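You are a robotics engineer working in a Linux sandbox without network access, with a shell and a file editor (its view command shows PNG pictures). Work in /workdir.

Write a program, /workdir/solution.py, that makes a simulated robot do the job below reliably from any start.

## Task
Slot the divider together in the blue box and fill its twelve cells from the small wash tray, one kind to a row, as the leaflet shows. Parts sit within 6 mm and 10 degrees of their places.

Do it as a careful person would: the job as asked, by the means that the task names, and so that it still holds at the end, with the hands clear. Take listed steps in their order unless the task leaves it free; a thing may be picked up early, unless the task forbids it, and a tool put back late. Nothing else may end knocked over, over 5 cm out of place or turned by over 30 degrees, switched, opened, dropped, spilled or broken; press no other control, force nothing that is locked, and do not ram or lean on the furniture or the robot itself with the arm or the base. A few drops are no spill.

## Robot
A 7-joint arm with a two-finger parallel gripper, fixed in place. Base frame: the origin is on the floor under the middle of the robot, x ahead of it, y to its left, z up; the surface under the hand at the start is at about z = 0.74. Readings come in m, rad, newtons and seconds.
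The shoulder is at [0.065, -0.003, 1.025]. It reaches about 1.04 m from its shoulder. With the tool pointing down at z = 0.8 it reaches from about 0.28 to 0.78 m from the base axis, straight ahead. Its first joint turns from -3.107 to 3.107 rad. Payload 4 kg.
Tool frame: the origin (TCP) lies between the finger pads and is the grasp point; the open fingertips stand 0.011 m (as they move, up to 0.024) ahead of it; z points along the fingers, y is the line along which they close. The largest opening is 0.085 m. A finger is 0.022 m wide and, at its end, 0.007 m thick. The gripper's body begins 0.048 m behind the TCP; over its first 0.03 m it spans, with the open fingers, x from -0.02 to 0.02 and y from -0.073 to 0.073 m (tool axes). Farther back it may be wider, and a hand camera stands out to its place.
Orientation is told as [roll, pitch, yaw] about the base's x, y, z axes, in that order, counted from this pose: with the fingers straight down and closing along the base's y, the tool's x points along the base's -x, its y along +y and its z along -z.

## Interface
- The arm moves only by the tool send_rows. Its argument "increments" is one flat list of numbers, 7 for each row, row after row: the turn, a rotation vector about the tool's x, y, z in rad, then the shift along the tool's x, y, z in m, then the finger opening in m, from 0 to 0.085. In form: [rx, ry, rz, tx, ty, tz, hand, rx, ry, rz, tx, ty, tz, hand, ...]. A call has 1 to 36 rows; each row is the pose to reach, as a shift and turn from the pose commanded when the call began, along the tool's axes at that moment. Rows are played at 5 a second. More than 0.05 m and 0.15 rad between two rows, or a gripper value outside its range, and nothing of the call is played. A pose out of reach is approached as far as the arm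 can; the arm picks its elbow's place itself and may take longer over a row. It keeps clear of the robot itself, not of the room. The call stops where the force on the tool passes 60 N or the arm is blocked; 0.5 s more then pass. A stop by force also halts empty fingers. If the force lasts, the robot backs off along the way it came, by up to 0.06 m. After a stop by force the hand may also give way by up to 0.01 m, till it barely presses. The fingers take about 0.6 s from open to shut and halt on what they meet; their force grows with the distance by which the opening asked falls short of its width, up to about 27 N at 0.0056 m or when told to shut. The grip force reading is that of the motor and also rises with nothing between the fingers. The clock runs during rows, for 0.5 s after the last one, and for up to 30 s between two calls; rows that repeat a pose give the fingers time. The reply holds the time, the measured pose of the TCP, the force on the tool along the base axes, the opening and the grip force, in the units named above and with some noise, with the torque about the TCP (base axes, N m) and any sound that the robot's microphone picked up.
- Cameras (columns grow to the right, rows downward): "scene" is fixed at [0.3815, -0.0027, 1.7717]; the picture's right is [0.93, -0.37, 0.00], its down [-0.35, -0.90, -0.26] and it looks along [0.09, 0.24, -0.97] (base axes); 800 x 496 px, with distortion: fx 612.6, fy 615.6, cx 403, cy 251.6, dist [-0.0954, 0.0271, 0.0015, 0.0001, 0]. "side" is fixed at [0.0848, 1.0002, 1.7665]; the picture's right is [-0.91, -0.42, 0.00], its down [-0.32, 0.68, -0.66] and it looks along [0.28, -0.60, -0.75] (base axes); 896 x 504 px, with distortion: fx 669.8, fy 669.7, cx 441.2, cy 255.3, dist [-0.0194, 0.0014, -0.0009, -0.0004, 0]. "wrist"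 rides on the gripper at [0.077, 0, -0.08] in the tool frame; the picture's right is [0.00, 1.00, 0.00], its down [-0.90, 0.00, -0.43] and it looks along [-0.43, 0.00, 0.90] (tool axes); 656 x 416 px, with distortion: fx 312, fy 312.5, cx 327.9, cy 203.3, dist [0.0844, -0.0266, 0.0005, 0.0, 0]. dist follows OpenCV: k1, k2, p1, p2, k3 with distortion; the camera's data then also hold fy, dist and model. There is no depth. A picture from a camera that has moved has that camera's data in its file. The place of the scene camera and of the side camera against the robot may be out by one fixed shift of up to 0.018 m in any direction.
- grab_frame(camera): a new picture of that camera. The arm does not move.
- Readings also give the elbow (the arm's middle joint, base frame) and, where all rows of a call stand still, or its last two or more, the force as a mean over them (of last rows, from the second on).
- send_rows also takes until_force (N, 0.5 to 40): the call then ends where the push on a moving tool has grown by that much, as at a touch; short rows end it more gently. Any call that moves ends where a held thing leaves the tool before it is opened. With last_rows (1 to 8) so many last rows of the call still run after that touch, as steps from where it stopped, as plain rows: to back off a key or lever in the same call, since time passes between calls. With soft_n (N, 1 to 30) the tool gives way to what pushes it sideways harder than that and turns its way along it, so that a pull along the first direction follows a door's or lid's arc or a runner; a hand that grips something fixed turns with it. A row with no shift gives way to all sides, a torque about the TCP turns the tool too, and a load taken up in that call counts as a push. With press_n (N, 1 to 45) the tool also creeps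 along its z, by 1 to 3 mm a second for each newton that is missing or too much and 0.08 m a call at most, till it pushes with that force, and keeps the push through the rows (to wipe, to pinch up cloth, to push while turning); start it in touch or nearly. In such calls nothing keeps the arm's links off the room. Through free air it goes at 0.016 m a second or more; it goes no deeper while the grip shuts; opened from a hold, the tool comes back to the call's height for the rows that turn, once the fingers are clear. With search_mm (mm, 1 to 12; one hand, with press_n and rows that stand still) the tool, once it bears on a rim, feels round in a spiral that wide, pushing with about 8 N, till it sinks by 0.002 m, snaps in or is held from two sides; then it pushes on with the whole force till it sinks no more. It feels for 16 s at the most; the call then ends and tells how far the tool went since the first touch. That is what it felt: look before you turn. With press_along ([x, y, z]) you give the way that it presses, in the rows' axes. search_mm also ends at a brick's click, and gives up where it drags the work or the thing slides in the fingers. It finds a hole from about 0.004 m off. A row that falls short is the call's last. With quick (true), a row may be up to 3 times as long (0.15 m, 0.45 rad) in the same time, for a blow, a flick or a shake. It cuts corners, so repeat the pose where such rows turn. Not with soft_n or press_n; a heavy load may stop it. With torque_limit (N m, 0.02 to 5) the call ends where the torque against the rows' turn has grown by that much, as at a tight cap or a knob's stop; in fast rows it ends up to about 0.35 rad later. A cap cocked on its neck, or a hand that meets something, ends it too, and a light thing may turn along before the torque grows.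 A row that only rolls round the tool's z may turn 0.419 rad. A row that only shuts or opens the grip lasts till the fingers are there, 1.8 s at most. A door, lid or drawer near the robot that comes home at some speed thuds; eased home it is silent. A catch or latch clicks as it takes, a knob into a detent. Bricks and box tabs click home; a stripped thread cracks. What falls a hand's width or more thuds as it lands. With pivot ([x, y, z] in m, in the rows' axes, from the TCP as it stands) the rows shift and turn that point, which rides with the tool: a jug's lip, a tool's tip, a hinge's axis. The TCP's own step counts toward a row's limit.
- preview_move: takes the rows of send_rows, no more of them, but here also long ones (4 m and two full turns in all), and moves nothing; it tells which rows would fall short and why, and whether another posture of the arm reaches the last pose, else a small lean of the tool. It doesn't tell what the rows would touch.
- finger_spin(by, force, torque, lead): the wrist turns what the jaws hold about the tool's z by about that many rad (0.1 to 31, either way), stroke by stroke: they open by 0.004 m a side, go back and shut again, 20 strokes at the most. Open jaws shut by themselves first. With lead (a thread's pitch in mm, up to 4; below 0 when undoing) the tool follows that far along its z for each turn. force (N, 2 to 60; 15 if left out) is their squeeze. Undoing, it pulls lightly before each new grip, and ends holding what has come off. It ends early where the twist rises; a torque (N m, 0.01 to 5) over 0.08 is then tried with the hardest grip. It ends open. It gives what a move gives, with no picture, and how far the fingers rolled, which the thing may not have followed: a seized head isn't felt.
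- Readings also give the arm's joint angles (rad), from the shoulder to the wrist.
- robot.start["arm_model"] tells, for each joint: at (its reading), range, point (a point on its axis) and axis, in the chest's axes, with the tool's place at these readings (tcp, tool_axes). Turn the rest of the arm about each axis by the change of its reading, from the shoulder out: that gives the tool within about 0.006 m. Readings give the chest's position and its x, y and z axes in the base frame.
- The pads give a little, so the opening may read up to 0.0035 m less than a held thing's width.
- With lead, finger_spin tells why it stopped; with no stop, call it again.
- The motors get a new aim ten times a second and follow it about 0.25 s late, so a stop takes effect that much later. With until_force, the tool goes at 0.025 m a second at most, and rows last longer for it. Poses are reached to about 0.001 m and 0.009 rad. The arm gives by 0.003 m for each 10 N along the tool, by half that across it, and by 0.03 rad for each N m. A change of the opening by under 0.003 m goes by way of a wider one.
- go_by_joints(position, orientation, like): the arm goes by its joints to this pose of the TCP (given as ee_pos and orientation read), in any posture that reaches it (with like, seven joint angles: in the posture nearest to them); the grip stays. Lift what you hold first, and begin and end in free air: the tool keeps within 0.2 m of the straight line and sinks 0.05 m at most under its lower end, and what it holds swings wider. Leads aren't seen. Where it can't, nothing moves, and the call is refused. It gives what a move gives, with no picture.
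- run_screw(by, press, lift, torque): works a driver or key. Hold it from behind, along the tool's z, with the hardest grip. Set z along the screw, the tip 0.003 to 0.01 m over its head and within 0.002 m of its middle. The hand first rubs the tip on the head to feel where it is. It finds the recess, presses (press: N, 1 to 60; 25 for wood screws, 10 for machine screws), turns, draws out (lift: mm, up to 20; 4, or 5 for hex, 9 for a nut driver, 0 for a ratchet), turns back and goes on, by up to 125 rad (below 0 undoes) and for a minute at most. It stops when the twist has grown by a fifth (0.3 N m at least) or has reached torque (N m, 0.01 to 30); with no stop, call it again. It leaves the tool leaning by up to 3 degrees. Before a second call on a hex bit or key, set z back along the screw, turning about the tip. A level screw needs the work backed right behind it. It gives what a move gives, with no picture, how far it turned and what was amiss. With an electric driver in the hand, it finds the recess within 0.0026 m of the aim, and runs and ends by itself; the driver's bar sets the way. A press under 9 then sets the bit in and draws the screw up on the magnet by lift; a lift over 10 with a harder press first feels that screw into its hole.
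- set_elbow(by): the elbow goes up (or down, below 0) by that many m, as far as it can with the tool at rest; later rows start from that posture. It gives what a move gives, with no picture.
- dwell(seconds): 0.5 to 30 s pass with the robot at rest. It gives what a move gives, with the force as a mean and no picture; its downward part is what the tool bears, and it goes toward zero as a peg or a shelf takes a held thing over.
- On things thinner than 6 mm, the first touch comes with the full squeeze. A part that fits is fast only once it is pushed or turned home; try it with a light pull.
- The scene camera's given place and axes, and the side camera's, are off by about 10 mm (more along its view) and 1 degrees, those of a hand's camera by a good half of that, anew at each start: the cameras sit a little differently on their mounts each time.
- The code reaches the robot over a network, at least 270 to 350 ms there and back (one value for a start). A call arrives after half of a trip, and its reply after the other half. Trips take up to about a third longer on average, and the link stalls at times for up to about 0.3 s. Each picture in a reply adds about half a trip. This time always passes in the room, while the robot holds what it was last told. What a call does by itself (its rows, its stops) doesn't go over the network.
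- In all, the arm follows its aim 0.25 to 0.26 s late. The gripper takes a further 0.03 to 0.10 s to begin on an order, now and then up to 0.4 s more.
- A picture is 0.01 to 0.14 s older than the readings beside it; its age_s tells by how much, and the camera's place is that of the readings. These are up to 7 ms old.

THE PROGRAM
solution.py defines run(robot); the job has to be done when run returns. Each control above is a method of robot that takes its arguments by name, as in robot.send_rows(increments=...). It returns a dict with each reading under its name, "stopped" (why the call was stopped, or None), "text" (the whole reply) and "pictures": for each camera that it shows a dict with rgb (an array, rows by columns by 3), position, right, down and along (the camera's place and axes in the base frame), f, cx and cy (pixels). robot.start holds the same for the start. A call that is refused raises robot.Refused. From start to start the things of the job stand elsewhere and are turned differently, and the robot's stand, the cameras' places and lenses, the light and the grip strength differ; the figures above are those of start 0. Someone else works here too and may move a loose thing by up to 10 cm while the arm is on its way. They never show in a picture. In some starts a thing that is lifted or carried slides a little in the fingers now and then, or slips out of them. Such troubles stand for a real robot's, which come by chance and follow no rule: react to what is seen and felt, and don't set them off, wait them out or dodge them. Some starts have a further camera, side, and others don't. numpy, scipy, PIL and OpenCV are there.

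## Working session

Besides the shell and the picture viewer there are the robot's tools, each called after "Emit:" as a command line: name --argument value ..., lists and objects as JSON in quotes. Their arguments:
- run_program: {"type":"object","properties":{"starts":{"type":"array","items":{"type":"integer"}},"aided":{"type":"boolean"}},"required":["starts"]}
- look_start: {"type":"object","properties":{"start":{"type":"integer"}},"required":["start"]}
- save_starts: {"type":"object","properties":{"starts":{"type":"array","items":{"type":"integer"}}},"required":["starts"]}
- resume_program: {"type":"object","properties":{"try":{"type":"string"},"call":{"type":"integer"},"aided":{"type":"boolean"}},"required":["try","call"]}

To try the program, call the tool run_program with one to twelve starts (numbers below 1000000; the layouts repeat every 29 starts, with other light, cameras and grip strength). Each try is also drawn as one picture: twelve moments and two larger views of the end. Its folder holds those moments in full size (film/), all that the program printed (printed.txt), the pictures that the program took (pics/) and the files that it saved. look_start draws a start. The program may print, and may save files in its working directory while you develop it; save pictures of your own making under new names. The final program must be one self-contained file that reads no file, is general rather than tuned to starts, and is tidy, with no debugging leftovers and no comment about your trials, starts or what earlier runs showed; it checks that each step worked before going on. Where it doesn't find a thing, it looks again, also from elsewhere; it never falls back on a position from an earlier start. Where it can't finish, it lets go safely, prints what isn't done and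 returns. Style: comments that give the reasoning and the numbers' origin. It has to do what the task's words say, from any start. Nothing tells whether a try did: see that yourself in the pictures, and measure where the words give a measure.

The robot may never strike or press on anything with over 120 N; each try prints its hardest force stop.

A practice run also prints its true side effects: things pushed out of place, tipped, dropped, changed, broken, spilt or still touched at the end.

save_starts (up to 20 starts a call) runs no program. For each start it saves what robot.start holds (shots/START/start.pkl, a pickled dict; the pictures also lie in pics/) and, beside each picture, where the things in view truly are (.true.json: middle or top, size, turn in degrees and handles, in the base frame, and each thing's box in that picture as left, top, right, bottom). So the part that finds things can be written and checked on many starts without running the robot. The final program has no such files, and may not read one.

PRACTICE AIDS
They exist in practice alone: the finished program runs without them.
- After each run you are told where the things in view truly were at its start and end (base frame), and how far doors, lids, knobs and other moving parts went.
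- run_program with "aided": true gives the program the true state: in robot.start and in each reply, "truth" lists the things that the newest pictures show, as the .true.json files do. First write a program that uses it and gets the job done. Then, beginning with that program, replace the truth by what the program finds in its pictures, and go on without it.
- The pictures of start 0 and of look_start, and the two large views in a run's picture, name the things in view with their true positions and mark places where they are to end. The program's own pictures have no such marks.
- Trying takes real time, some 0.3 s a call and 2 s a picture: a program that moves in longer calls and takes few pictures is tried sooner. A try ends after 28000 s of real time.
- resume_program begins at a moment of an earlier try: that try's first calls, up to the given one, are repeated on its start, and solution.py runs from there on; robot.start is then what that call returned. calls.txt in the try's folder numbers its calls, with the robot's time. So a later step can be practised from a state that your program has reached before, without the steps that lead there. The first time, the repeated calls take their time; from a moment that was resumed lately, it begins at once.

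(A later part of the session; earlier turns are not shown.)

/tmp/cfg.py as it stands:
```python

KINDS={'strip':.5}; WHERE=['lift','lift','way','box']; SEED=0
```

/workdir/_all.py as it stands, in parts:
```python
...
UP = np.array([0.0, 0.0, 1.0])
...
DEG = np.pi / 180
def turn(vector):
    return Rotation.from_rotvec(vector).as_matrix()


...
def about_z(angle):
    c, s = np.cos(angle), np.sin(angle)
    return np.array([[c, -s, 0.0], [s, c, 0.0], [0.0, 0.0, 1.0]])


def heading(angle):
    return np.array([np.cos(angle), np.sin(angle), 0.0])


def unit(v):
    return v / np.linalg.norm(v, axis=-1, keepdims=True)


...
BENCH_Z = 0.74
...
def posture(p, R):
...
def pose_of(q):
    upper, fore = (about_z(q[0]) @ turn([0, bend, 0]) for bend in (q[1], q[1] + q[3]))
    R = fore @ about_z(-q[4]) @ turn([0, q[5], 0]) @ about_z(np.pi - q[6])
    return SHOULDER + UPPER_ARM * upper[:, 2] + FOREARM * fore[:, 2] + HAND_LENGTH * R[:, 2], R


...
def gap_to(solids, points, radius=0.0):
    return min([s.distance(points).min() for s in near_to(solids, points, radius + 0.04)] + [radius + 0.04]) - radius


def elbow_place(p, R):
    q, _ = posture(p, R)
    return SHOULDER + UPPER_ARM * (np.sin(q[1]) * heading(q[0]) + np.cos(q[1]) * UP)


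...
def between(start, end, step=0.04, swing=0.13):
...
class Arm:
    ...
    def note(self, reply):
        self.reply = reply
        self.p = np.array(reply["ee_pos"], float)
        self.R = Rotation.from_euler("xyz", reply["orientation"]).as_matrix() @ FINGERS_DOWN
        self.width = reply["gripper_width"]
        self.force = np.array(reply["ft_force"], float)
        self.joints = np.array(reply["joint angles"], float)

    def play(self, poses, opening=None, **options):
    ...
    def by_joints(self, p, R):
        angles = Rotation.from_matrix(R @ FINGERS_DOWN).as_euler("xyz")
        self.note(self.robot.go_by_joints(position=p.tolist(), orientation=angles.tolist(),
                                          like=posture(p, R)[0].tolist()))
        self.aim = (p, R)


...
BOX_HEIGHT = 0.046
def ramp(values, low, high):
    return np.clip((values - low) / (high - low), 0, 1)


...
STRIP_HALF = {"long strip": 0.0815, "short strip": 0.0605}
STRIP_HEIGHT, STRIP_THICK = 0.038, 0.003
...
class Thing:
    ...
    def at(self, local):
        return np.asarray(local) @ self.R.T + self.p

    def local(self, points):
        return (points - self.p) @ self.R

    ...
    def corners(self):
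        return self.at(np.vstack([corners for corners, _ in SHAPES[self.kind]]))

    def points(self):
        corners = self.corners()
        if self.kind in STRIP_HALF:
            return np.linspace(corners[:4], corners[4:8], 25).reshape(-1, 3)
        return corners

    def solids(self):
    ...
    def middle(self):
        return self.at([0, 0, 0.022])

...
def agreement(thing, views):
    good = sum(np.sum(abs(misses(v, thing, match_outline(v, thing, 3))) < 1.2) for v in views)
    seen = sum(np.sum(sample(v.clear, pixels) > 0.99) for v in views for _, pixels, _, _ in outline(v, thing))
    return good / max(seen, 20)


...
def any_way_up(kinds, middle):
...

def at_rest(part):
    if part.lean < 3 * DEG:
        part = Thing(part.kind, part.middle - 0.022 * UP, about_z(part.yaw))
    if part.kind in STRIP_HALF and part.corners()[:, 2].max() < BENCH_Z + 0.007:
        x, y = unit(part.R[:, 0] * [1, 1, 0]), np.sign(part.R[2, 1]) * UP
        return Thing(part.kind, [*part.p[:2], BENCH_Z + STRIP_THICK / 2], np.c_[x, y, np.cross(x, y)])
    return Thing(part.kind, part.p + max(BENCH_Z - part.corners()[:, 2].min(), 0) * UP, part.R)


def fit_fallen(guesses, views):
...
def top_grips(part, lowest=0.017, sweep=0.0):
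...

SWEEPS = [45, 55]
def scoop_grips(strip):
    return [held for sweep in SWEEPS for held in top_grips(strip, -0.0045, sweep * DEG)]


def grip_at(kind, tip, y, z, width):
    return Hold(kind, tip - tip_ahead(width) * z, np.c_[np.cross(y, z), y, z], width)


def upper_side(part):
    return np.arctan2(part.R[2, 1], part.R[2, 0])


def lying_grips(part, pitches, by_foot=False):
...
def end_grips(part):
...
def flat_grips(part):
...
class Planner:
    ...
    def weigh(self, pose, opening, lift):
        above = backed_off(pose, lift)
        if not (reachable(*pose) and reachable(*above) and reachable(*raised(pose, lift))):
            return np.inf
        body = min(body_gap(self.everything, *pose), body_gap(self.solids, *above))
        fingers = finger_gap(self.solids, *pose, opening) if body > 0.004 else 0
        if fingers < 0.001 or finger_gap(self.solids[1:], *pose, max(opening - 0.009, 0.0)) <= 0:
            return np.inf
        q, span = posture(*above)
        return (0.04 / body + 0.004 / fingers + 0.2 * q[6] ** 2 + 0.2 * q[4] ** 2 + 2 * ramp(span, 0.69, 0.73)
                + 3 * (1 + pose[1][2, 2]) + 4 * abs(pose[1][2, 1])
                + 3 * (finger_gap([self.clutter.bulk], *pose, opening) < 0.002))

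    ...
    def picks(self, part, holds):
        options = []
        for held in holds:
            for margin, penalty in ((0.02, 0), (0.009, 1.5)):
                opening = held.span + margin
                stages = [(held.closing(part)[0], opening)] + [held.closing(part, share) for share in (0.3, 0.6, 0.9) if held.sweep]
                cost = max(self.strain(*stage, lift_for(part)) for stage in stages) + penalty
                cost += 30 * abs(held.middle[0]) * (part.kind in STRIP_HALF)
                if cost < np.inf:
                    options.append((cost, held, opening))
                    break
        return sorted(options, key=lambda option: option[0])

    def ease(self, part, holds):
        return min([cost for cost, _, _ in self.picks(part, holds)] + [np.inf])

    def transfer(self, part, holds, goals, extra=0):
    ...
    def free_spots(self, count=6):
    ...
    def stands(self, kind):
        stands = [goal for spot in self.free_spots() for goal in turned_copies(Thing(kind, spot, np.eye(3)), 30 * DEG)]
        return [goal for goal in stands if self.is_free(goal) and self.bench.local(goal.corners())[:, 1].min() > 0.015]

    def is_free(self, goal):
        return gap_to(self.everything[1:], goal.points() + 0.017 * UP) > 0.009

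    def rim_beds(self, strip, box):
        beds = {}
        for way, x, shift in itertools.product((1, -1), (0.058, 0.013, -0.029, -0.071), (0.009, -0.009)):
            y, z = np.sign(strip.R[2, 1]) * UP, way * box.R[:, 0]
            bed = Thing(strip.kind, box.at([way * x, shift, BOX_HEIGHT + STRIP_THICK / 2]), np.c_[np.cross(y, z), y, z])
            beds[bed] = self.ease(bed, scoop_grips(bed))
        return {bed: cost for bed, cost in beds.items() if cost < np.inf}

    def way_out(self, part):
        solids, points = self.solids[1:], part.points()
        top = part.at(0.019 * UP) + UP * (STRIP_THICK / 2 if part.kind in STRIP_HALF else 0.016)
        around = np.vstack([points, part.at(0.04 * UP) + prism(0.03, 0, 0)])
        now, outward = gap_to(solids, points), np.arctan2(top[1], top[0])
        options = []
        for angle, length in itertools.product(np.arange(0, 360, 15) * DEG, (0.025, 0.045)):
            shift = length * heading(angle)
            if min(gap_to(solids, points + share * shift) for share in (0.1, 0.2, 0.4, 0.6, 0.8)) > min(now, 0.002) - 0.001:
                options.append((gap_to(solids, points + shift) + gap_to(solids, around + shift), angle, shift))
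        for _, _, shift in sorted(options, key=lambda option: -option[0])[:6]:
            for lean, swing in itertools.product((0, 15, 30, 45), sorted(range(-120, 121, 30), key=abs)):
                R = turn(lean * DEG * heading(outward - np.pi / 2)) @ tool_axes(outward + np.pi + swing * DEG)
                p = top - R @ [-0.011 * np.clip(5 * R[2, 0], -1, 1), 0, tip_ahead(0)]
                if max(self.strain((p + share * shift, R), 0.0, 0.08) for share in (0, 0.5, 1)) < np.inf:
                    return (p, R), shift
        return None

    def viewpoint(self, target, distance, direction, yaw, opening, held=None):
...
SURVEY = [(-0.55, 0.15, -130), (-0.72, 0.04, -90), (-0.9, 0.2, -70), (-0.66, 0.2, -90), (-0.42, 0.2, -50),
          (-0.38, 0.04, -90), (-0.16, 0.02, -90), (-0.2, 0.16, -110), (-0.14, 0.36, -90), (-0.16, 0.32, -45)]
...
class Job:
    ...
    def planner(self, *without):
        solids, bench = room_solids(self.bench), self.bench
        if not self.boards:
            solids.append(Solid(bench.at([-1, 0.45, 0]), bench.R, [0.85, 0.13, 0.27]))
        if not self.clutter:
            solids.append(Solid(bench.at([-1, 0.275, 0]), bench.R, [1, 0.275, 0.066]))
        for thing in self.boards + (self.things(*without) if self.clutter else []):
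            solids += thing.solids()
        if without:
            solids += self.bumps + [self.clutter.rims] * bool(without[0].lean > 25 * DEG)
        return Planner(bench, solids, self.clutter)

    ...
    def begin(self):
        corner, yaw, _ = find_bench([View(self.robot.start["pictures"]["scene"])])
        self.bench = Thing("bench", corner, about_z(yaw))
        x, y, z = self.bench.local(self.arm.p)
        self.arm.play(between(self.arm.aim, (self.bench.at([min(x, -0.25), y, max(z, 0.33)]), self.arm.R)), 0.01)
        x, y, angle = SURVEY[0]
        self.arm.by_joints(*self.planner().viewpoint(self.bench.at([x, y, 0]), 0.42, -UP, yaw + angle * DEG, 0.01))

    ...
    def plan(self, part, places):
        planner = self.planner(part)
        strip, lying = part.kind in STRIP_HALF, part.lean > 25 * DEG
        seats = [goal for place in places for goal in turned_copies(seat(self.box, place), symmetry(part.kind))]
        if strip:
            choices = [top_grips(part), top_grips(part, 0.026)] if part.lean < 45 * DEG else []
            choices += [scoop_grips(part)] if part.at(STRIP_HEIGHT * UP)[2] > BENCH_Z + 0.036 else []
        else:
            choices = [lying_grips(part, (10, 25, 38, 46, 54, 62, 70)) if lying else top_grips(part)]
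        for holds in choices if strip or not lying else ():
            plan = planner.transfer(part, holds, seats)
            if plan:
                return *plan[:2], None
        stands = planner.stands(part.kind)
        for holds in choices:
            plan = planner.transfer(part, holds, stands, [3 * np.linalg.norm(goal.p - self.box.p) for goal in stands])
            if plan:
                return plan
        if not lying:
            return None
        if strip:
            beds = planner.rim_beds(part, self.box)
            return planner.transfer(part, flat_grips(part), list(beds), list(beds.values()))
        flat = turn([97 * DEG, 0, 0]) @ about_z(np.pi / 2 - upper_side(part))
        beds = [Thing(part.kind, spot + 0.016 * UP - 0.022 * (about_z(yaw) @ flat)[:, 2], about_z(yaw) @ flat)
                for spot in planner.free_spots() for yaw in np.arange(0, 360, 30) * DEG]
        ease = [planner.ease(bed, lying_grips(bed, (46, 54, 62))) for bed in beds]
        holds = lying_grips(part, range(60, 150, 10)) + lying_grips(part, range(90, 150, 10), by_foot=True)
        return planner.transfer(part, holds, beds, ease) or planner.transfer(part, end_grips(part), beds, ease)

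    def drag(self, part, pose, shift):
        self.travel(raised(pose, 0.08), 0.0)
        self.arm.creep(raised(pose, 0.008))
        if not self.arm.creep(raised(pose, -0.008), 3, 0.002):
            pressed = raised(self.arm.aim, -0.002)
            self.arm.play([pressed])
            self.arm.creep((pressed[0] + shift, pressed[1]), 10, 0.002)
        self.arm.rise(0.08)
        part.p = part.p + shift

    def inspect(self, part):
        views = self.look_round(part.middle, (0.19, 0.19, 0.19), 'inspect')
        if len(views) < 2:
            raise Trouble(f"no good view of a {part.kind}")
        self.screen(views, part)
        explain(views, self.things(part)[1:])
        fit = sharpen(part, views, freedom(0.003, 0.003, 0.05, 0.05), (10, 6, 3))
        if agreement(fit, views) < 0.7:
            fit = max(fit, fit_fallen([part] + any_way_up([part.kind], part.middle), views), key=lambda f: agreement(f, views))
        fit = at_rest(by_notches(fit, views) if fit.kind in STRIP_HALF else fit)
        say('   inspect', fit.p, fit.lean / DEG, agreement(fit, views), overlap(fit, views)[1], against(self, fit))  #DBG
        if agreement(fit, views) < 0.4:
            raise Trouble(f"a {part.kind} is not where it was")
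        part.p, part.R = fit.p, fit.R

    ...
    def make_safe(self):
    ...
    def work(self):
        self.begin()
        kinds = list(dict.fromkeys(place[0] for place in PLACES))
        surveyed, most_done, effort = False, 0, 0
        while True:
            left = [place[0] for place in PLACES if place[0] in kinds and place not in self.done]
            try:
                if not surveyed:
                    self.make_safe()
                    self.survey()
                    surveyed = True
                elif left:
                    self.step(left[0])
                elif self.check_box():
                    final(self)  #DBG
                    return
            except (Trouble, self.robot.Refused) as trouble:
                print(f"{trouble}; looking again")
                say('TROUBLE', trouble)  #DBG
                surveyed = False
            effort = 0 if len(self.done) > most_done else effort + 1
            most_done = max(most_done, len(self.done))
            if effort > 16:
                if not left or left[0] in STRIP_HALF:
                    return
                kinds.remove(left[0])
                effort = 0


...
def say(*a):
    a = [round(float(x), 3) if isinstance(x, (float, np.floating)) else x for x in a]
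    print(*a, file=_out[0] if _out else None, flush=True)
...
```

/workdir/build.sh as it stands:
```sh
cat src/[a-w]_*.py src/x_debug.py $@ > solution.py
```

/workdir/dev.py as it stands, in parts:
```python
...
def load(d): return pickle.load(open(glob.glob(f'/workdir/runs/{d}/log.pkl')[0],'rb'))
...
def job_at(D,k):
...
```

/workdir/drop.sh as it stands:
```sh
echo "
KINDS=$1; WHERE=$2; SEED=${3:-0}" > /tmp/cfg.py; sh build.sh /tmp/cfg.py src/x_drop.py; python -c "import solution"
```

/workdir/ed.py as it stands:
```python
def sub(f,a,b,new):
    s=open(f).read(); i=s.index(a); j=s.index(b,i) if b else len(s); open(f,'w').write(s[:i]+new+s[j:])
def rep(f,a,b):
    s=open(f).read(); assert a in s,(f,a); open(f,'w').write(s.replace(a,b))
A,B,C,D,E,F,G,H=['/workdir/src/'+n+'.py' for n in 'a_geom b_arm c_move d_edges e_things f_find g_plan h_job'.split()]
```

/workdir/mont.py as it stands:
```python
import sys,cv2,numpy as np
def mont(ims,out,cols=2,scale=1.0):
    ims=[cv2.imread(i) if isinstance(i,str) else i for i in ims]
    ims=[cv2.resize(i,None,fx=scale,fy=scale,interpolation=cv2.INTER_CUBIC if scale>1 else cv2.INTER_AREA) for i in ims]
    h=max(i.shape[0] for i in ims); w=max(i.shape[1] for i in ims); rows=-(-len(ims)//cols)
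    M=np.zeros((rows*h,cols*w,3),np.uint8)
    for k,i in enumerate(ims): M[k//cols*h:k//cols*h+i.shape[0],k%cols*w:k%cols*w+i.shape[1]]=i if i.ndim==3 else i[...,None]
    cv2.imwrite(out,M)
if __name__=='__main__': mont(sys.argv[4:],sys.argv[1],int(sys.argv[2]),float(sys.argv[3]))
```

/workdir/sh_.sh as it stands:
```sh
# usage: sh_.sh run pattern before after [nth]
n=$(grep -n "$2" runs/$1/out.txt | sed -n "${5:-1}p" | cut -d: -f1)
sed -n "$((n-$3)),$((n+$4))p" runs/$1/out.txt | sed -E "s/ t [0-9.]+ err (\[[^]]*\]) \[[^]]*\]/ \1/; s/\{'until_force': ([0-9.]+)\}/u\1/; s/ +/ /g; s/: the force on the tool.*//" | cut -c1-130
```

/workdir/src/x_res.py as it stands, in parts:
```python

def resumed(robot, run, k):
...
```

View /tmp/m.png

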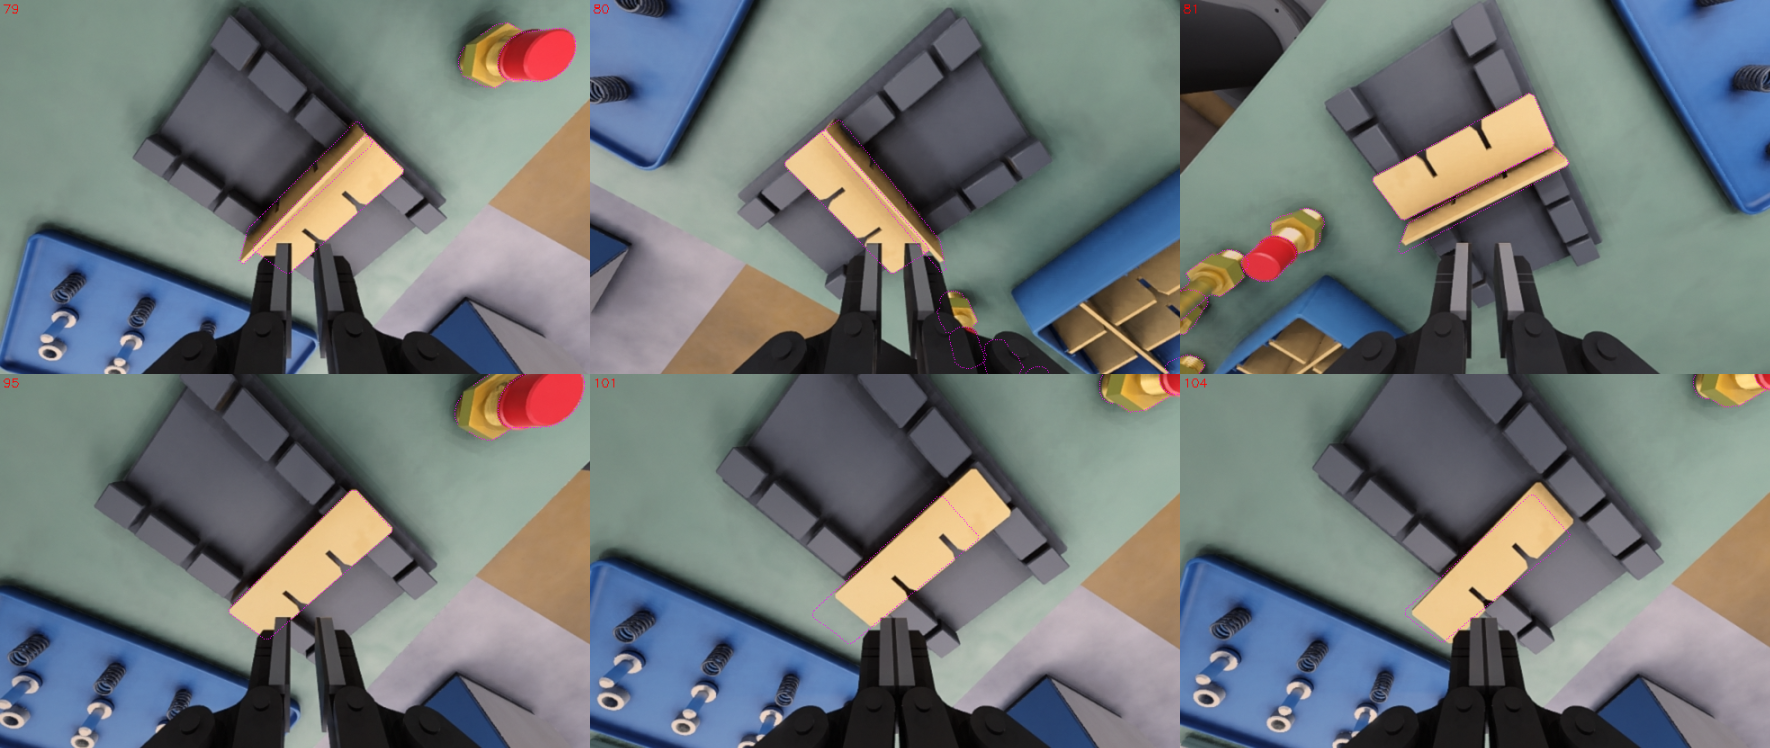

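```bash
cd /workdir && sh sh_.sh 016_start18 "met something" 9 16 1; cat > t51.py <<'EOF'
from dev import *
D=load('016_start18')
for k,r in list(enumerate(D['log']))[-9:]:
    a=Arm.__new__(Arm); a.note(r['reading']); print(k,r['tag'],a.joints,posture(a.p,a.R)[0],np.linalg.norm(r['reading']['elbow']-elbow_place(a.p,a.R)).round(3))
D=load('016_start9'); j=job_at(D,98); j.bumps=[]
part=[p for p in job_at(D,95).parts if p.kind=='short strip'][0]; j.parts=[p for p in j.parts if p.kind!='short strip']+[part]
P=j.planner(part); print(len(P.picks(part,flat_grips(part)))); P=Planner(P.bench,P.solids[:-1],P.clutter); print(len(P.picks(part,flat_grips(part))))
EOF
python t51.py; cat runs/016_start18/printed.txt | tail -5
```

```text
 play 15 [ 0.26 -1.3 -0.79] z 0.879 F [-0.1 0.2 0.6] w 0.01 
 pic 54 inspect
 inspect [0.51 0.27 0.79] 88.17 0.848 1.239 T[-0.1 -0.3 2.1] -0.3 tilt 90
 plan pitch -28 0.079 via None
 play 10 [ 0.77 0.09 -0.07] z 0.846 F [0.1 0.4 0.6] w 0.08 
 play 2 [ 0.87 -0.11 -0.37] z 0.846 F [-0.8 1.1 -1.1] w 0.08 
 play 9 u4.0 [-7.19 -5.65 10.5 ] z 0.826 F [ 0.4 -0.1 1.9] w 0.08 stopped in row 8
 play 3 u4.0 [-7.09 -6.05 10.1 ] z 0.826 F [-0.4 -0.5 0.8] w 0.08 stopped in row 2
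 play 6 u12 [-1.03 1.19 -0.87] z 0.845 F [ 0.5 0. -0.1] w 0.08 
TROUBLE the fingers met something beside a short strip
 play 4 [-0.93 1.09 -1.17] z 0.845 F [-0.8 -1. 0. ] w 0.08 
 play 3 [ 0.17 1.39 -0.27] z 0.873 F [ 0.4 0.5 -0.4] w 0.08 
 play 4 [ 0.17 1.39 -0.47] z 0.873 F [-0.2 -0.2 0. ] w 0.01 
 play 28 [-2.59 1.41 -1.47] z 1.053 F [-0.5 -0.3 -0.7] w 0.01 
 pic 55 survey
 play 12 [-3.03 -0.75 -3.37] z 1.051 F [-1. -0.9 1. ] w 0.01 
 pic 56 survey
 play 9 [-6.46 -4.46 -5.67] z 1.049 F [ 0.7 0.1 -1. ] w 0.01 
TROUBLE the arm fell short of a pose
 play 4 [ 0.2 -0.3 0. ] z 1.049 F [ 0. -0.5 0.6] w 0.01 
 play 4 [ 0.2 -0.2 0. ] z 1.049 F [ 0.4 0.4 -0.3] w 0.01 
 play 13 [ 2.77 4.85 -3.07] z 1.052 F [ 0.2 -0.3 0.1] w 0.01 
 pic 57 survey
 play 14 [1.46 3.05 1.93] z 1.057 F [-0.1 -0.3 -0.2] w 0.01 
 pic 58 survey
 play 9 [-1.01 1.82 0.13] z 1.055 F [ 0.2 -0.1 0. ] w 0.01 
62 survey [-0.85  1.21 -2.28  1.88 -2.17 -1.62  3.06] [-0.12  0.04  0.    1.9  -0.48  1.15  1.54] 0.46
63 survey [-0.78  1.43 -2.48  1.6  -1.78 -2.01  3.06] [-0.34  0.26  0.    1.62 -0.46  1.15  1.41] 0.472
64 survey [-0.07  0.33 -0.57  1.59 -2.65 -0.93  2.4 ] [ 0.35  0.28  0.    1.6   0.23  0.87 -0.53] 0.058
65 survey [-0.44  0.17 -1.56  1.92 -2.63 -0.88  2.37] [ 0.98 -0.02  0.    1.95  0.24  0.82 -0.54] 0.066
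66 survey [-0.8   0.27 -2.42  2.1  -2.61 -0.92  2.31] [ 1.48 -0.22  0.    2.12  0.25  0.85 -0.57] 0.072
67 survey [ 1.51  0.38 -0.13  1.47 -2.69 -1.05  2.08] [ 1.6   0.37  0.    1.48  0.39  1.03 -1.02] 0.023
68 survey [ 1.02  0.17 -0.12  1.75 -2.93 -0.81  2.73] [ 1.13  0.16  0.    1.75  0.18  0.8  -0.39] 0.014
69 survey [-0.4   1.23 -2.13  1.55 -1.91 -1.66  3.06] [ 0.22  0.3   0.    1.57 -0.43  1.08  1.21] 0.401
70 survey [-1.13  0.71 -1.98  1.97 -2.46 -1.07  3.04] [ 0.07 -0.06  0.    2.   -0.4   0.95  1.04] 0.296
0
22
```

```bash
cd /workdir && grep "grab_frame" runs/016_start18/calls.txt | sed -n 55,57p; cat > /tmp/e1.py <<'EOF'
def _run(robot):
    job = resumed(robot, '016_start18', 54); arm = job.arm
    say(arm.joints)
    x, y, angle = SURVEY[0]
    try:
        arm.by_joints(*job.planner().viewpoint(job.bench.at([x, y, 0]), 0.42, -UP, job.bench.yaw + angle * DEG, 0.01)); say('A', arm.joints, arm.reply['text'][:600])
    except robot.Refused as e:
        say('refused', e)
    if arm.joints[5] < 0:
        pose = pose_of([job.bench.yaw + 110 * DEG, 0, 0, 1.9, 0, 0.35, 0])
        arm.play(between(arm.aim, pose)); say(arm.joints)
        arm.by_joints(*pose); say('B', arm.joints, arm.reply['text'][:600])
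EOF
sh build.sh src/x_res.py /tmp/e1.py
```

```text
176 365.1 s grab_frame
188 394.8 s grab_frame
190 398.7 s grab_frame
```

Emit:
resume_program --try "016_start18" --call 188

```text
start 18: the program ran to its end; ended at 409 s after 1 calls; force stops 0; side effects: none; picture: runs/021_start18/film.png
truly, at the start (base frame, m): blue divider box middle [0.53, 0.274, 0.763], turned -147.0 degrees; long divider strip middle [0.364, 0.481, 0.771], turned -48.0 degrees; long divider strip middle [0.336, 0.456, 0.771], turned -48.0 degrees; short divider strip middle [0.308, 0.43, 0.771], turned -48.0 degrees; short divider strip middle [0.28, 0.405, 0.771], turned -48.0 degrees; short divider strip middle [0.252, 0.379, 0.771], turned -48.0 degrees; brass hose tail middle [0.754, -0.009, 0.77], turned -162.0 degrees; brass hose tail middle [0.351, 0.265, 0.77], turned 87.0 degrees; brass hose tail middle [0.7, 0.086, 0.776], turned 141.0 degrees; brass hose tail middle [0.342, 0.178, 0.77], turned -165.0 degrees; red capped nipple middle [0.405, 0.144, 0.769], turned -38.0 degrees; red capped nipple middle [0.7, 0.163, 0.775], turned 150.0 degrees; red capped nipple middle [0.77, 0.072, 0.769], turned 13.0 degrees; red capped nipple middle [0.465, 0.102, 0.769], turned 52.0 degrees; green collared coupling middle [0.895, 0.173, 0.768], turned 125.0 degrees; green collared coupling middle [0.8, 0.213, 0.768], turned -101.0 degrees
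truly, at the end (base frame, m): blue divider box middle [0.528, 0.273, 0.763], turned -147.0 degrees; long divider strip middle [0.539, 0.255, 0.765], turned -147.0 degrees; long divider strip middle [0.517, 0.291, 0.765], turned -147.0 degrees; short divider strip middle [0.307, 0.429, 0.771], turned -48.0 degrees; short divider strip middle [0.279, 0.404, 0.771], turned -48.0 degrees; short divider strip middle [0.493, 0.257, 0.786], turned 123.0 degrees; brass hose tail middle [0.754, -0.009, 0.77], turned -162.0 degrees; brass hose tail middle [0.351, 0.265, 0.77], turned 87.0 degrees; brass hose tail middle [0.7, 0.086, 0.776], turned 141.0 degrees; brass hose tail middle [0.342, 0.178, 0.77], turned -165.0 degrees; red capped nipple middle [0.405, 0.144, 0.769], turned -38.0 degrees; red capped nipple middle [0.7, 0.163, 0.775], turned 150.0 degrees; red capped nipple middle [0.77, 0.072, 0.769], turned 13.0 degrees; red capped nipple middle [0.465, 0.102, 0.769], turned 52.0 degrees; green collared coupling middle [0.895, 0.173, 0.768], turned 125.0 degrees; green collared coupling middle [0.8, 0.213, 0.768], turned -101.0 degrees
```

```bash
cd /workdir && cat runs/021_start18/out.txt | cut -c1-300
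```

```text
[ 1.2   0.23 -0.04  1.68 -2.65 -1.27  1.41]
A [ 1.06  0.11 -0.07  1.81  0.46  1.02 -1.24] time_s: 409.0
ee_pos: [0.3409, 0.3193, 1.0544]
orientation: [-0.002, 0.447, -3.053]
ft_force: [-0.3, -0.1, 0.1]
moment: [-0.01, -0.04, 0.0]
gripper_width: 0.0104
finger_force: 0.1
joint angles: [1.058, 0.112, -0.068, 1.815, 0.459, 1.025, -1.239]
elbow: [0.0877, 0.0363, 1.4439]
chest position: [-0.0001, 0.0001, 1.0248]
chest axes: [[1.0, 0.0, 0.0], [0.0, 1.0, 0.0], [0.0, 0.0, 1.0]]
cpu 0.458
```

```bash
cd /workdir && cat > p.py <<'EOF'
from ed import *
sub(G,'SWEEPS = [45','def grip_at','''def scoop_grips(strip):
    return [held for sweep in (45 * DEG, 52 * DEG) for held in top_grips(strip, -0.0045, sweep)]


''')
rep(G,'''                cost += 30 * abs(held.middle[0]) * (part.kind in STRIP_HALF)
''','''                cost += 30 * abs(held.middle[0]) * (part.kind in STRIP_HALF) + 20 * held.sweep
''')
rep(G,'''+ 3 * (1 + pose[1][2, 2]) + 4 * abs(pose[1][2, 1])''','''+ 3 * (1 + pose[1][2, 2]) + 4 * abs(pose[1][2, 1]) + 3 * ramp(q[5], 0.6, 0.3)''')
sub(G,'    def rim_beds','    def way_out','''    def rim_beds(self, strip, box):
        beds = {}
        skews = (0, 20, -20) if strip.kind == "long strip" else (0,)
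        for way, skew, x in itertools.product((0, 180), skews, (0.009, -0.033)):
            z = heading(box.yaw + (way + skew) * DEG)
            bed = laid_flat(strip, box.at(BOX_HEIGHT * UP) + x * z, z)
            beds[bed] = min(self.ease(bed, scoop_grips(bed)), np.inf if strip.kind == "long strip" else 30)
        return {bed: cost for bed, cost in beds.items() if cost < np.inf}

    def bench_beds(self, part):
        spots = list(itertools.product(self.free_spots(), np.arange(0, 360, 30) * DEG))
        if part.kind in STRIP_HALF:
            beds = [laid_flat(part, spot - STRIP_HEIGHT / 2 * heading(yaw), heading(yaw)) for spot, yaw in spots]
            return {bed: 0 for bed in beds if self.is_free(bed)}
        flat = turn([97 * DEG, 0, 0]) @ about_z(np.pi / 2 - upper_side(part))
        beds = [Thing(part.kind, spot + 0.016 * UP - 0.022 * (about_z(yaw) @ flat)[:, 2], about_z(yaw) @ flat)
                for spot, yaw in spots]
        return {bed: self.ease(bed, lying_grips(bed, (46, 54, 62))) for bed in beds}

''')
rep(G,'''        return [goal for goal in stands if self.is_free(goal) and self.bench.local(goal.corners())[:, 1].min() > 0.015]

    def is_free(self, goal):
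        return gap_to(self.everything[1:], goal.points() + 0.017 * UP) > 0.009
''','''        return [goal for goal in stands if self.is_free(goal)]

    def is_free(self, goal):
        return (gap_to(self.everything[1:], goal.points() + 0.017 * UP) > 0.009
                and self.bench.local(goal.corners())[:, 1].min() > 0.015)
''')
rep(F,'''        x, y = unit(part.R[:, 0] * [1, 1, 0]), np.sign(part.R[2, 1]) * UP
        return Thing(part.kind, [*part.p[:2], BENCH_Z + STRIP_THICK / 2], np.c_[x, y, np.cross(x, y)])
''','''        return laid_flat(part, [*part.p[:2], BENCH_Z], unit(part.R[:, 2] * [1, 1, 0]))
''')
rep(F,'def at_rest(part):','''def laid_flat(strip, foot, towards):
    face = np.sign(strip.R[2, 1]) * UP
    return Thing(strip.kind, foot + STRIP_THICK / 2 * UP, np.c_[np.cross(face, towards), face, towards])


def at_rest(part):''')
sub(H,'''        if strip:
            beds = planner.rim_beds''','    def drag','''        beds = planner.rim_beds(part, self.box) if strip and places else planner.bench_beds(part)
        choices = [flat_grips(part)] if strip else [
            lying_grips(part, range(60, 150, 10)) + lying_grips(part, range(90, 150, 10), by_foot=True), end_grips(part)]
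        plans = (planner.transfer(part, holds, list(beds), list(beds.values())) for holds in choices)
        return next(filter(None, plans), None)

''')
rep(H,'''[scoop_grips(part)] if part.at(STRIP_HEIGHT * UP)[2] > BENCH_Z + 0.036 else []''','''[scoop_grips(part)] if part.lean > 60 * DEG and part.p[2] > BENCH_Z + 0.04 else []''')
rep(H,'bool(without[0].lean > 25 * DEG)','bool(without[0].lean > 25 * DEG and without[0].middle[2] < BENCH_Z + 0.027)')
rep(H,'''            fit = max(fit, fit_fallen([part] + any_way_up([part.kind], part.middle), views), key=lambda f: agreement(f, views))
''','''            other = fit_fallen([part] + any_way_up([part.kind], part.middle), views)
            fit = other if agreement(other, views) > agreement(fit, views) + 0.08 else fit
''')
rep(H,'''        self.bench = Thing("bench", corner, about_z(yaw))
        x, y, z =''','''        self.bench = Thing("bench", corner, about_z(yaw))
        self.reset_posture()

    def reset_posture(self):
        x, y, z =''')
rep(H,'0.42, -UP, yaw + angle * DEG, 0.01))','0.42, -UP, self.bench.yaw + angle * DEG, 0.01))')
rep(H,'''                if not surveyed:
''','''                if self.arm.joints[5] < 0:
                    self.make_safe()
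                    self.reset_posture()
                if not surveyed:
''')
EOF
python p.py; ls t4*.py; cat t49.py 2>/dev/null | head -40; python - <<'EOF'
import pickle
S=pickle.load(open('/workdir/store.pkl','rb')); print(list(S)); print(list(S[list(S)[0]]))
EOF
grep -l rim_beds t*.py
```

```text
t4.py
['008_start11', '008_start13', '008_start20', '008_start23', '008_start32', '008_start37', '008_start5', '008_start9']
['fix', 'box', 'bench', 'boards']
t22.py
```

```bash
cd /workdir; grep -c bench_beds src/g_plan.py src/h_job.py; cat t22.py; ls -t *.py *.pkl | head -30
```

```text
src/g_plan.py:1
src/h_job.py:1
from dev import *
for k in range(29):
    s=pickle.load(open(f'shots/{k}/start.pkl','rb')); c,y,_=find_bench([View(s['pictures']['scene'])]); bench=Thing('bench',c,about_z(y))
    T=json.load(open(glob.glob(f'shots/{k}/pics/*scene.true.json')[0])); T=T if isinstance(T,list) else T['things']
    P=[from_truth(t) for t in T if t['name'] in NAMES]
    cl=Clutter.__new__(Clutter); m=np.zeros((275,650),np.uint8)
    S=[p for p in P if 'strip' in p.kind]
    fill_hull(m,(bench.local(np.vstack([p.at([[x,y,0] for x in(-.06,.06) for y in (-.02,.02)]) for p in S]))[:,:2]+[MAP_LENGTH,0])/CELL,1)
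    cl.bulk=cl.rims=Patch(bench,m>0,.03)
    j=Job.__new__(Job); j.bench=bench; j.boards=[Thing('board',bench.at([-.4,.45,0]),bench.R)]; j.clutter=cl; j.box=[p for p in P if p.kind=='box'][0]; j.parts=[p for p in P if p.kind!='box']; j.done=set(); j.bumps=[]
    out=[]
    for kind,n in (('long strip',1),('short strip',4)):
        j.done=set(PLACES[:n]); s=Thing(kind,[0,0,0],turn([np.pi/2,0,0])); L=j.planner(s).rim_beds(s,j.box)
        b=L and min(L,key=L.get)
        out.append(f'{len(L)}@{j.box.local(b.p)[0]*np.sign(b.R[:,2]@j.box.R[:,0]):.3f}/{L[b]:.0f}' if L else 'NONE')
    print(k,*out,end='; ',flush=True)
p.py
solution.py
_all.py
t51.py
t50.py
sumup.py
t22.py
e4.py
t23.py
e3.py
e2.py
t38.py
t37.py
t36.py
t35.py
t34.py
t31.py
t30.py
e1.py
t33.py
t32.py
t21.py
t20.py
t16.py
t19.py
t14.py
ed.py
t18.py
cases.pkl
t17.py
```

```bash
cd /workdir && python t22.py; sh drop.sh "{'strip':.5}" "['lift','lift','way','box']" 0
```

```text
0 6@0.009/25 4@0.009/25; 1 1@-0.033/30 4@0.009/30; 2 6@0.009/25 4@0.009/26; 3 6@0.009/25 4@0.009/25; 4 1@-0.033/29 4@0.009/30; 5 5@0.009/25 4@0.009/27; 6 6@0.009/25 4@0.009/25; 7 6@0.009/25 4@0.009/25; 8 5@0.009/25 4@0.009/25; 9 1@-0.033/29 4@0.009/30; 10 5@0.009/27 4@0.009/27; 11 6@0.009/25 4@0.009/25; 12 6@0.009/25 4@0.009/26; 13 6@0.009/25 4@0.009/26; 14 5@0.009/25 4@0.009/25; 15 NONE 4@0.009/30; 16 4@0.009/25 4@0.009/30; 17 6@0.009/25 4@0.009/25; 18 1@-0.033/29 4@0.009/30; 19 5@0.009/25 4@0.009/27; 20 6@0.009/25 4@0.009/25; 21 6@0.009/25 4@0.009/27; 22 6@0.009/25 4@0.009/25; 23 6@0.009/25 4@0.009/25; 24 6@0.009/25 4@0.009/25; 25 6@0.009/25 4@0.009/25; 26 6@0.009/25 4@0.009/25; 27 5@0.009/25 4@0.009/27; 28 4@0.009/25 4@0.009/30; 
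```

Emit:
run_program --starts '[16,18,19,20]' --aided true

```text
start 16: the program ran to its end; ended at 612 s after 313 calls; force stops 0; side effects: none; picture: runs/022_start16/film.png
truly, at the start (base frame, m): blue divider box middle [0.488, 0.473, 0.763], turned 138.0 degrees; long divider strip middle [0.368, 0.627, 0.771], turned -63.0 degrees; long divider strip middle [0.335, 0.609, 0.771], turned -63.0 degrees; short divider strip middle [0.301, 0.592, 0.771], turned -63.0 degrees; short divider strip middle [0.267, 0.574, 0.771], turned -63.0 degrees; short divider strip middle [0.233, 0.557, 0.771], turned -63.0 degrees; brass hose tail middle [0.819, 0.234, 0.77], turned 73.0 degrees; brass hose tail middle [0.512, 0.307, 0.77], turned -16.0 degrees; brass hose tail middle [0.7, 0.228, 0.776], turned 141.0 degrees; brass hose tail middle [0.347, 0.431, 0.77], turned 112.0 degrees; red capped nipple middle [0.877, 0.306, 0.769], turned -72.0 degrees; red capped nipple middle [0.75, 0.164, 0.769], turned -151.0 degrees; red capped nipple middle [0.549, 0.347, 0.769], turned 53.0 degrees; red capped nipple middle [0.73, 0.101, 0.769], turned -48.0 degrees; green collared coupling middle [0.525, 0.136, 0.768], turned -26.0 degrees; green collared coupling middle [0.662, 0.062, 0.768], turned -96.0 degrees
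truly, at the end (base frame, m): blue divider box middle [0.488, 0.476, 0.763], turned 138.0 degrees; long divider strip middle [0.502, 0.491, 0.765], turned 138.0 degrees; long divider strip middle [0.474, 0.46, 0.765], turned -42.0 degrees; short divider strip middle [0.457, 0.503, 0.765], turned -132.0 degrees; short divider strip middle [0.519, 0.448, 0.765], turned -132.0 degrees; short divider strip middle [0.487, 0.476, 0.765], turned -132.0 degrees; brass hose tail middle [0.819, 0.234, 0.77], turned 73.0 degrees; brass hose tail middle [0.512, 0.307, 0.77], turned -16.0 degrees; brass hose tail middle [0.7, 0.228, 0.776], turned 141.0 degrees; brass hose tail middle [0.347, 0.431, 0.77], turned 112.0 degrees; red capped nipple middle [0.877, 0.306, 0.769], turned -72.0 degrees; red capped nipple middle [0.75, 0.164, 0.769], turned -151.0 degrees; red capped nipple middle [0.549, 0.347, 0.769], turned 53.0 degrees; red capped nipple middle [0.73, 0.101, 0.769], turned -48.0 degrees; green collared coupling middle [0.525, 0.136, 0.768], turned -26.0 degrees; green collared coupling middle [0.662, 0.062, 0.768], turned -96.0 degrees

start 18: the program ran to its end; ended at 1187 s after 557 calls; force stops 0; side effects: none; picture: runs/022_start18/film.png
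truly, at the start (base frame, m): blue divider box middle [0.53, 0.274, 0.763], turned -147.0 degrees; long divider strip middle [0.364, 0.481, 0.771], turned -48.0 degrees; long divider strip middle [0.336, 0.456, 0.771], turned -48.0 degrees; short divider strip middle [0.308, 0.43, 0.771], turned -48.0 degrees; short divider strip middle [0.28, 0.405, 0.771], turned -48.0 degrees; short divider strip middle [0.252, 0.379, 0.771], turned -48.0 degrees; brass hose tail middle [0.754, -0.009, 0.77], turned -162.0 degrees; brass hose tail middle [0.351, 0.265, 0.77], turned 87.0 degrees; brass hose tail middle [0.7, 0.086, 0.776], turned 141.0 degrees; brass hose tail middle [0.342, 0.178, 0.77], turned -165.0 degrees; red capped nipple middle [0.405, 0.144, 0.769], turned -38.0 degrees; red capped nipple middle [0.7, 0.163, 0.775], turned 150.0 degrees; red capped nipple middle [0.77, 0.072, 0.769], turned 13.0 degrees; red capped nipple middle [0.465, 0.102, 0.769], turned 52.0 degrees; green collared coupling middle [0.895, 0.173, 0.768], turned 125.0 degrees; green collared coupling middle [0.8, 0.213, 0.768], turned -101.0 degrees
truly, at the end (base frame, m): blue divider box middle [0.528, 0.273, 0.763], turned -147.0 degrees; long divider strip middle [0.54, 0.255, 0.765], turned -147.0 degrees; long divider strip middle [0.517, 0.29, 0.765], turned -147.0 degrees; short divider strip middle [0.528, 0.272, 0.765], turned 123.0 degrees; short divider strip middle [0.564, 0.295, 0.765], turned 123.0 degrees; short divider strip middle [0.493, 0.25, 0.765], turned 123.0 degrees; brass hose tail middle [0.754, -0.009, 0.77], turned -162.0 degrees; brass hose tail middle [0.351, 0.265, 0.77], turned 87.0 degrees; brass hose tail middle [0.7, 0.086, 0.776], turned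 141.0 degrees; brass hose tail middle [0.342, 0.178, 0.77], turned -165.0 degrees; red capped nipple middle [0.405, 0.144, 0.769], turned -38.0 degrees; red capped nipple middle [0.7, 0.163, 0.775], turned 150.0 degrees; red capped nipple middle [0.77, 0.072, 0.769], turned 13.0 degrees; red capped nipple middle [0.465, 0.102, 0.769], turned 52.0 degrees; green collared coupling middle [0.895, 0.173, 0.768], turned 125.0 degrees; green collared coupling middle [0.8, 0.213, 0.768], turned -101.0 degrees

start 19: the program ran to its end; ended at 530 s after 235 calls; force stops 0; side effects: none; picture: runs/022_start19/film.png
truly, at the start (base frame, m): blue divider box middle [0.598, 0.396, 0.763], turned -43.0 degrees; long divider strip middle [0.439, 0.608, 0.771], turned -35.0 degrees; long divider strip middle [0.417, 0.577, 0.771], turned -35.0 degrees; short divider strip middle [0.395, 0.546, 0.771], turned -35.0 degrees; short divider strip middle [0.374, 0.515, 0.771], turned -35.0 degrees; short divider strip middle [0.352, 0.483, 0.771], turned -35.0 degrees; brass hose tail middle [0.507, 0.186, 0.77], turned -59.0 degrees; brass hose tail middle [0.656, 0.195, 0.776], turned 157.0 degrees; brass hose tail middle [0.576, 0.219, 0.77], turned 131.0 degrees; brass hose tail middle [0.506, 0.27, 0.77], turned 62.0 degrees; red capped nipple middle [0.649, 0.024, 0.769], turned -1.0 degrees; red capped nipple middle [0.91, 0.327, 0.769], turned 65.0 degrees; red capped nipple middle [0.722, 0.343, 0.769], turned -169.0 degrees; red capped nipple middle [0.863, 0.103, 0.769], turned 92.0 degrees; green collared coupling middle [0.732, 0.012, 0.768], turned -55.0 degrees; green collared coupling middle [0.733, 0.272, 0.774], turned 160.0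 degrees
truly, at the end (base frame, m): blue divider box middle [0.598, 0.396, 0.763], turned -43.0 degrees; long divider strip middle [0.439, 0.608, 0.771], turned -35.0 degrees; long divider strip middle [0.583, 0.382, 0.765], turned 137.0 degrees; short divider strip middle [0.395, 0.542, 0.767], turned -37.0 degrees; short divider strip middle [0.373, 0.513, 0.771], turned -35.0 degrees; short divider strip middle [0.352, 0.483, 0.771], turned -35.0 degrees; brass hose tail middle [0.507, 0.186, 0.77], turned -59.0 degrees; brass hose tail middle [0.656, 0.195, 0.776], turned 157.0 degrees; brass hose tail middle [0.576, 0.219, 0.77], turned 131.0 degrees; brass hose tail middle [0.506, 0.27, 0.77], turned 62.0 degrees; red capped nipple middle [0.649, 0.024, 0.769], turned -1.0 degrees; red capped nipple middle [0.91, 0.327, 0.769], turned 65.0 degrees; red capped nipple middle [0.722, 0.343, 0.769], turned -169.0 degrees; red capped nipple middle [0.863, 0.103, 0.769], turned 92.0 degrees; green collared coupling middle [0.732, 0.012, 0.768], turned -55.0 degrees; green collared coupling middle [0.733, 0.272, 0.774], turned 160.0 degrees

start 20: the program ran to its end; ended at 697 s after 337 calls; force stops 0; side effects: none; picture: runs/022_start20/film.png
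truly, at the start (base frame, m): blue divider box middle [0.534, 0.386, 0.763], turned -50.0 degrees; long divider strip middle [0.399, 0.562, 0.771], turned -31.0 degrees; long divider strip middle [0.38, 0.53, 0.771], turned -31.0 degrees; short divider strip middle [0.36, 0.497, 0.771], turned -31.0 degrees; short divider strip middle [0.341, 0.464, 0.771], turned -31.0 degrees; short divider strip middle [0.322, 0.432, 0.771], turned -31.0 degrees; brass hose tail middle [0.801, 0.305, 0.77], turned -134.0 degrees; brass hose tail middle [0.33, 0.304, 0.77], turned 66.0 degrees; brass hose tail middle [0.777, 0.097, 0.77], turned 101.0 degrees; brass hose tail middle [0.444, 0.319, 0.77], turned -173.0 degrees; red capped nipple middle [0.497, 0.123, 0.769], turned -58.0 degrees; red capped nipple middle [0.7, 0.233, 0.775], turned 150.0 degrees; red capped nipple middle [0.875, 0.227, 0.769], turned 102.0 degrees; red capped nipple middle [0.543, 0.075, 0.769], turned 108.0 degrees; green collared coupling middle [0.58, 0.041, 0.768], turned -42.0 degrees; green collared coupling middle [0.4, 0.228, 0.768], turned -144.0 degrees
truly, at the end (base frame, m): blue divider box middle [0.533, 0.386, 0.763], turned -50.0 degrees; long divider strip middle [0.549, 0.399, 0.765], turned 130.0 degrees; long divider strip middle [0.516, 0.372, 0.765], turned -50.0 degrees; short divider strip middle [0.559, 0.353, 0.765], turned -140.0 degrees; short divider strip middle [0.505, 0.418, 0.765], turned 40.0 degrees; short divider strip middle [0.532, 0.385, 0.765], turned 40.0 degrees; brass hose tail middle [0.801, 0.305, 0.77], turned -134.0 degrees; brass hose tail middle [0.33, 0.304, 0.77], turned 66.0 degrees; brass hose tail middle [0.777, 0.097, 0.77], turned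 101.0 degrees; brass hose tail middle [0.444, 0.319, 0.77], turned -173.0 degrees; red capped nipple middle [0.497, 0.123, 0.769], turned -58.0 degrees; red capped nipple middle [0.7, 0.233, 0.775], turned 150.0 degrees; red capped nipple middle [0.875, 0.227, 0.769], turned 102.0 degrees; red capped nipple middle [0.543, 0.075, 0.769], turned 108.0 degrees; green collared coupling middle [0.58, 0.041, 0.768], turned -42.0 degrees; green collared coupling middle [0.4, 0.228, 0.768], turned -144.0 degrees
```

```bash
cd /workdir && python sumup.py 022 | cut -c1-1200
```

```text
022_start16 S 0 {l2, s3} [] | H:long[-3.1  3.   1.2][-2.1  2.5  1.2]t0 | DROP long box | !a long slipped | S 1 {s3, l1} [(long, 14)] | DROP short lift | !a short slipped | S 4 {s1} [(short, 90)] | via:short | !the fingers met something beside a short | S 4 {s1} [] | RESULT 5
022_start18 S 0 {l2, s3} [] | B:long | B:long | DROP long lift | !a long slipped | S 1 {s3, l1} [(long, 93)] | via:long | !the hand has no room at the box | S 1 {s3, l1} [(long, 90)] | DROP short box | !a short slipped | S 2 {s3} [] | H:short[-0.7  0.2  3.4][-0.4 -0.6  3.4]t1 | DROP short lift | !a short slipped | S 3 {s2} [(short, 90), (short, 4)] | via:short | !a short slipped | S 3 {s2} [(short, 89)] | H:short[-0.8 -0.8  2.6][-1.  -0.7  2.6]t0 | via:short | DROP short lift | !a short slipped | S 4 {s1} [] | B:short | RESULT 5
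022_start19 S 0 {l2, s3} [] | via:short | DROP short lift | !a short slipped | S 1 {s3, l1} [(short, 90)] | via:short | !the fingers met something beside a short | S 1 {l1, s3} [(short, 89)] | via:short | !the fingers met something beside a short | S 1 {l1, s3} [(short, 90)] | via:short | !the fingers met something beside a short | S 1 {l1, s3} [(short, 90)] | via:short | !the fingers met something beside a short | RESULT 1
022_start20 S 0 {s3, l2} [] | DROP long lift | !a long slipped | S 0 {s3, l2} [] | DROP short way | !a short slipped | S 2 {s3} [(short, 52), (short, 4)] | via:short | !the fingers missed a short | S 2 {s3} [(short, 6), (short, 23)] | H:short[-1.6  0.5  2.7][-0.3  1.7  2.7]t2 | !a short is not where it was | S 3 {s2} [(short, 24)] | H:short[-0.6  0.4 11.7][ 0.8  1.4 11.7]t0 | B:short | H:short[ 1.6  1.1 11.1][ 1.6  1.  11.1]t1 | RESULT 5
```

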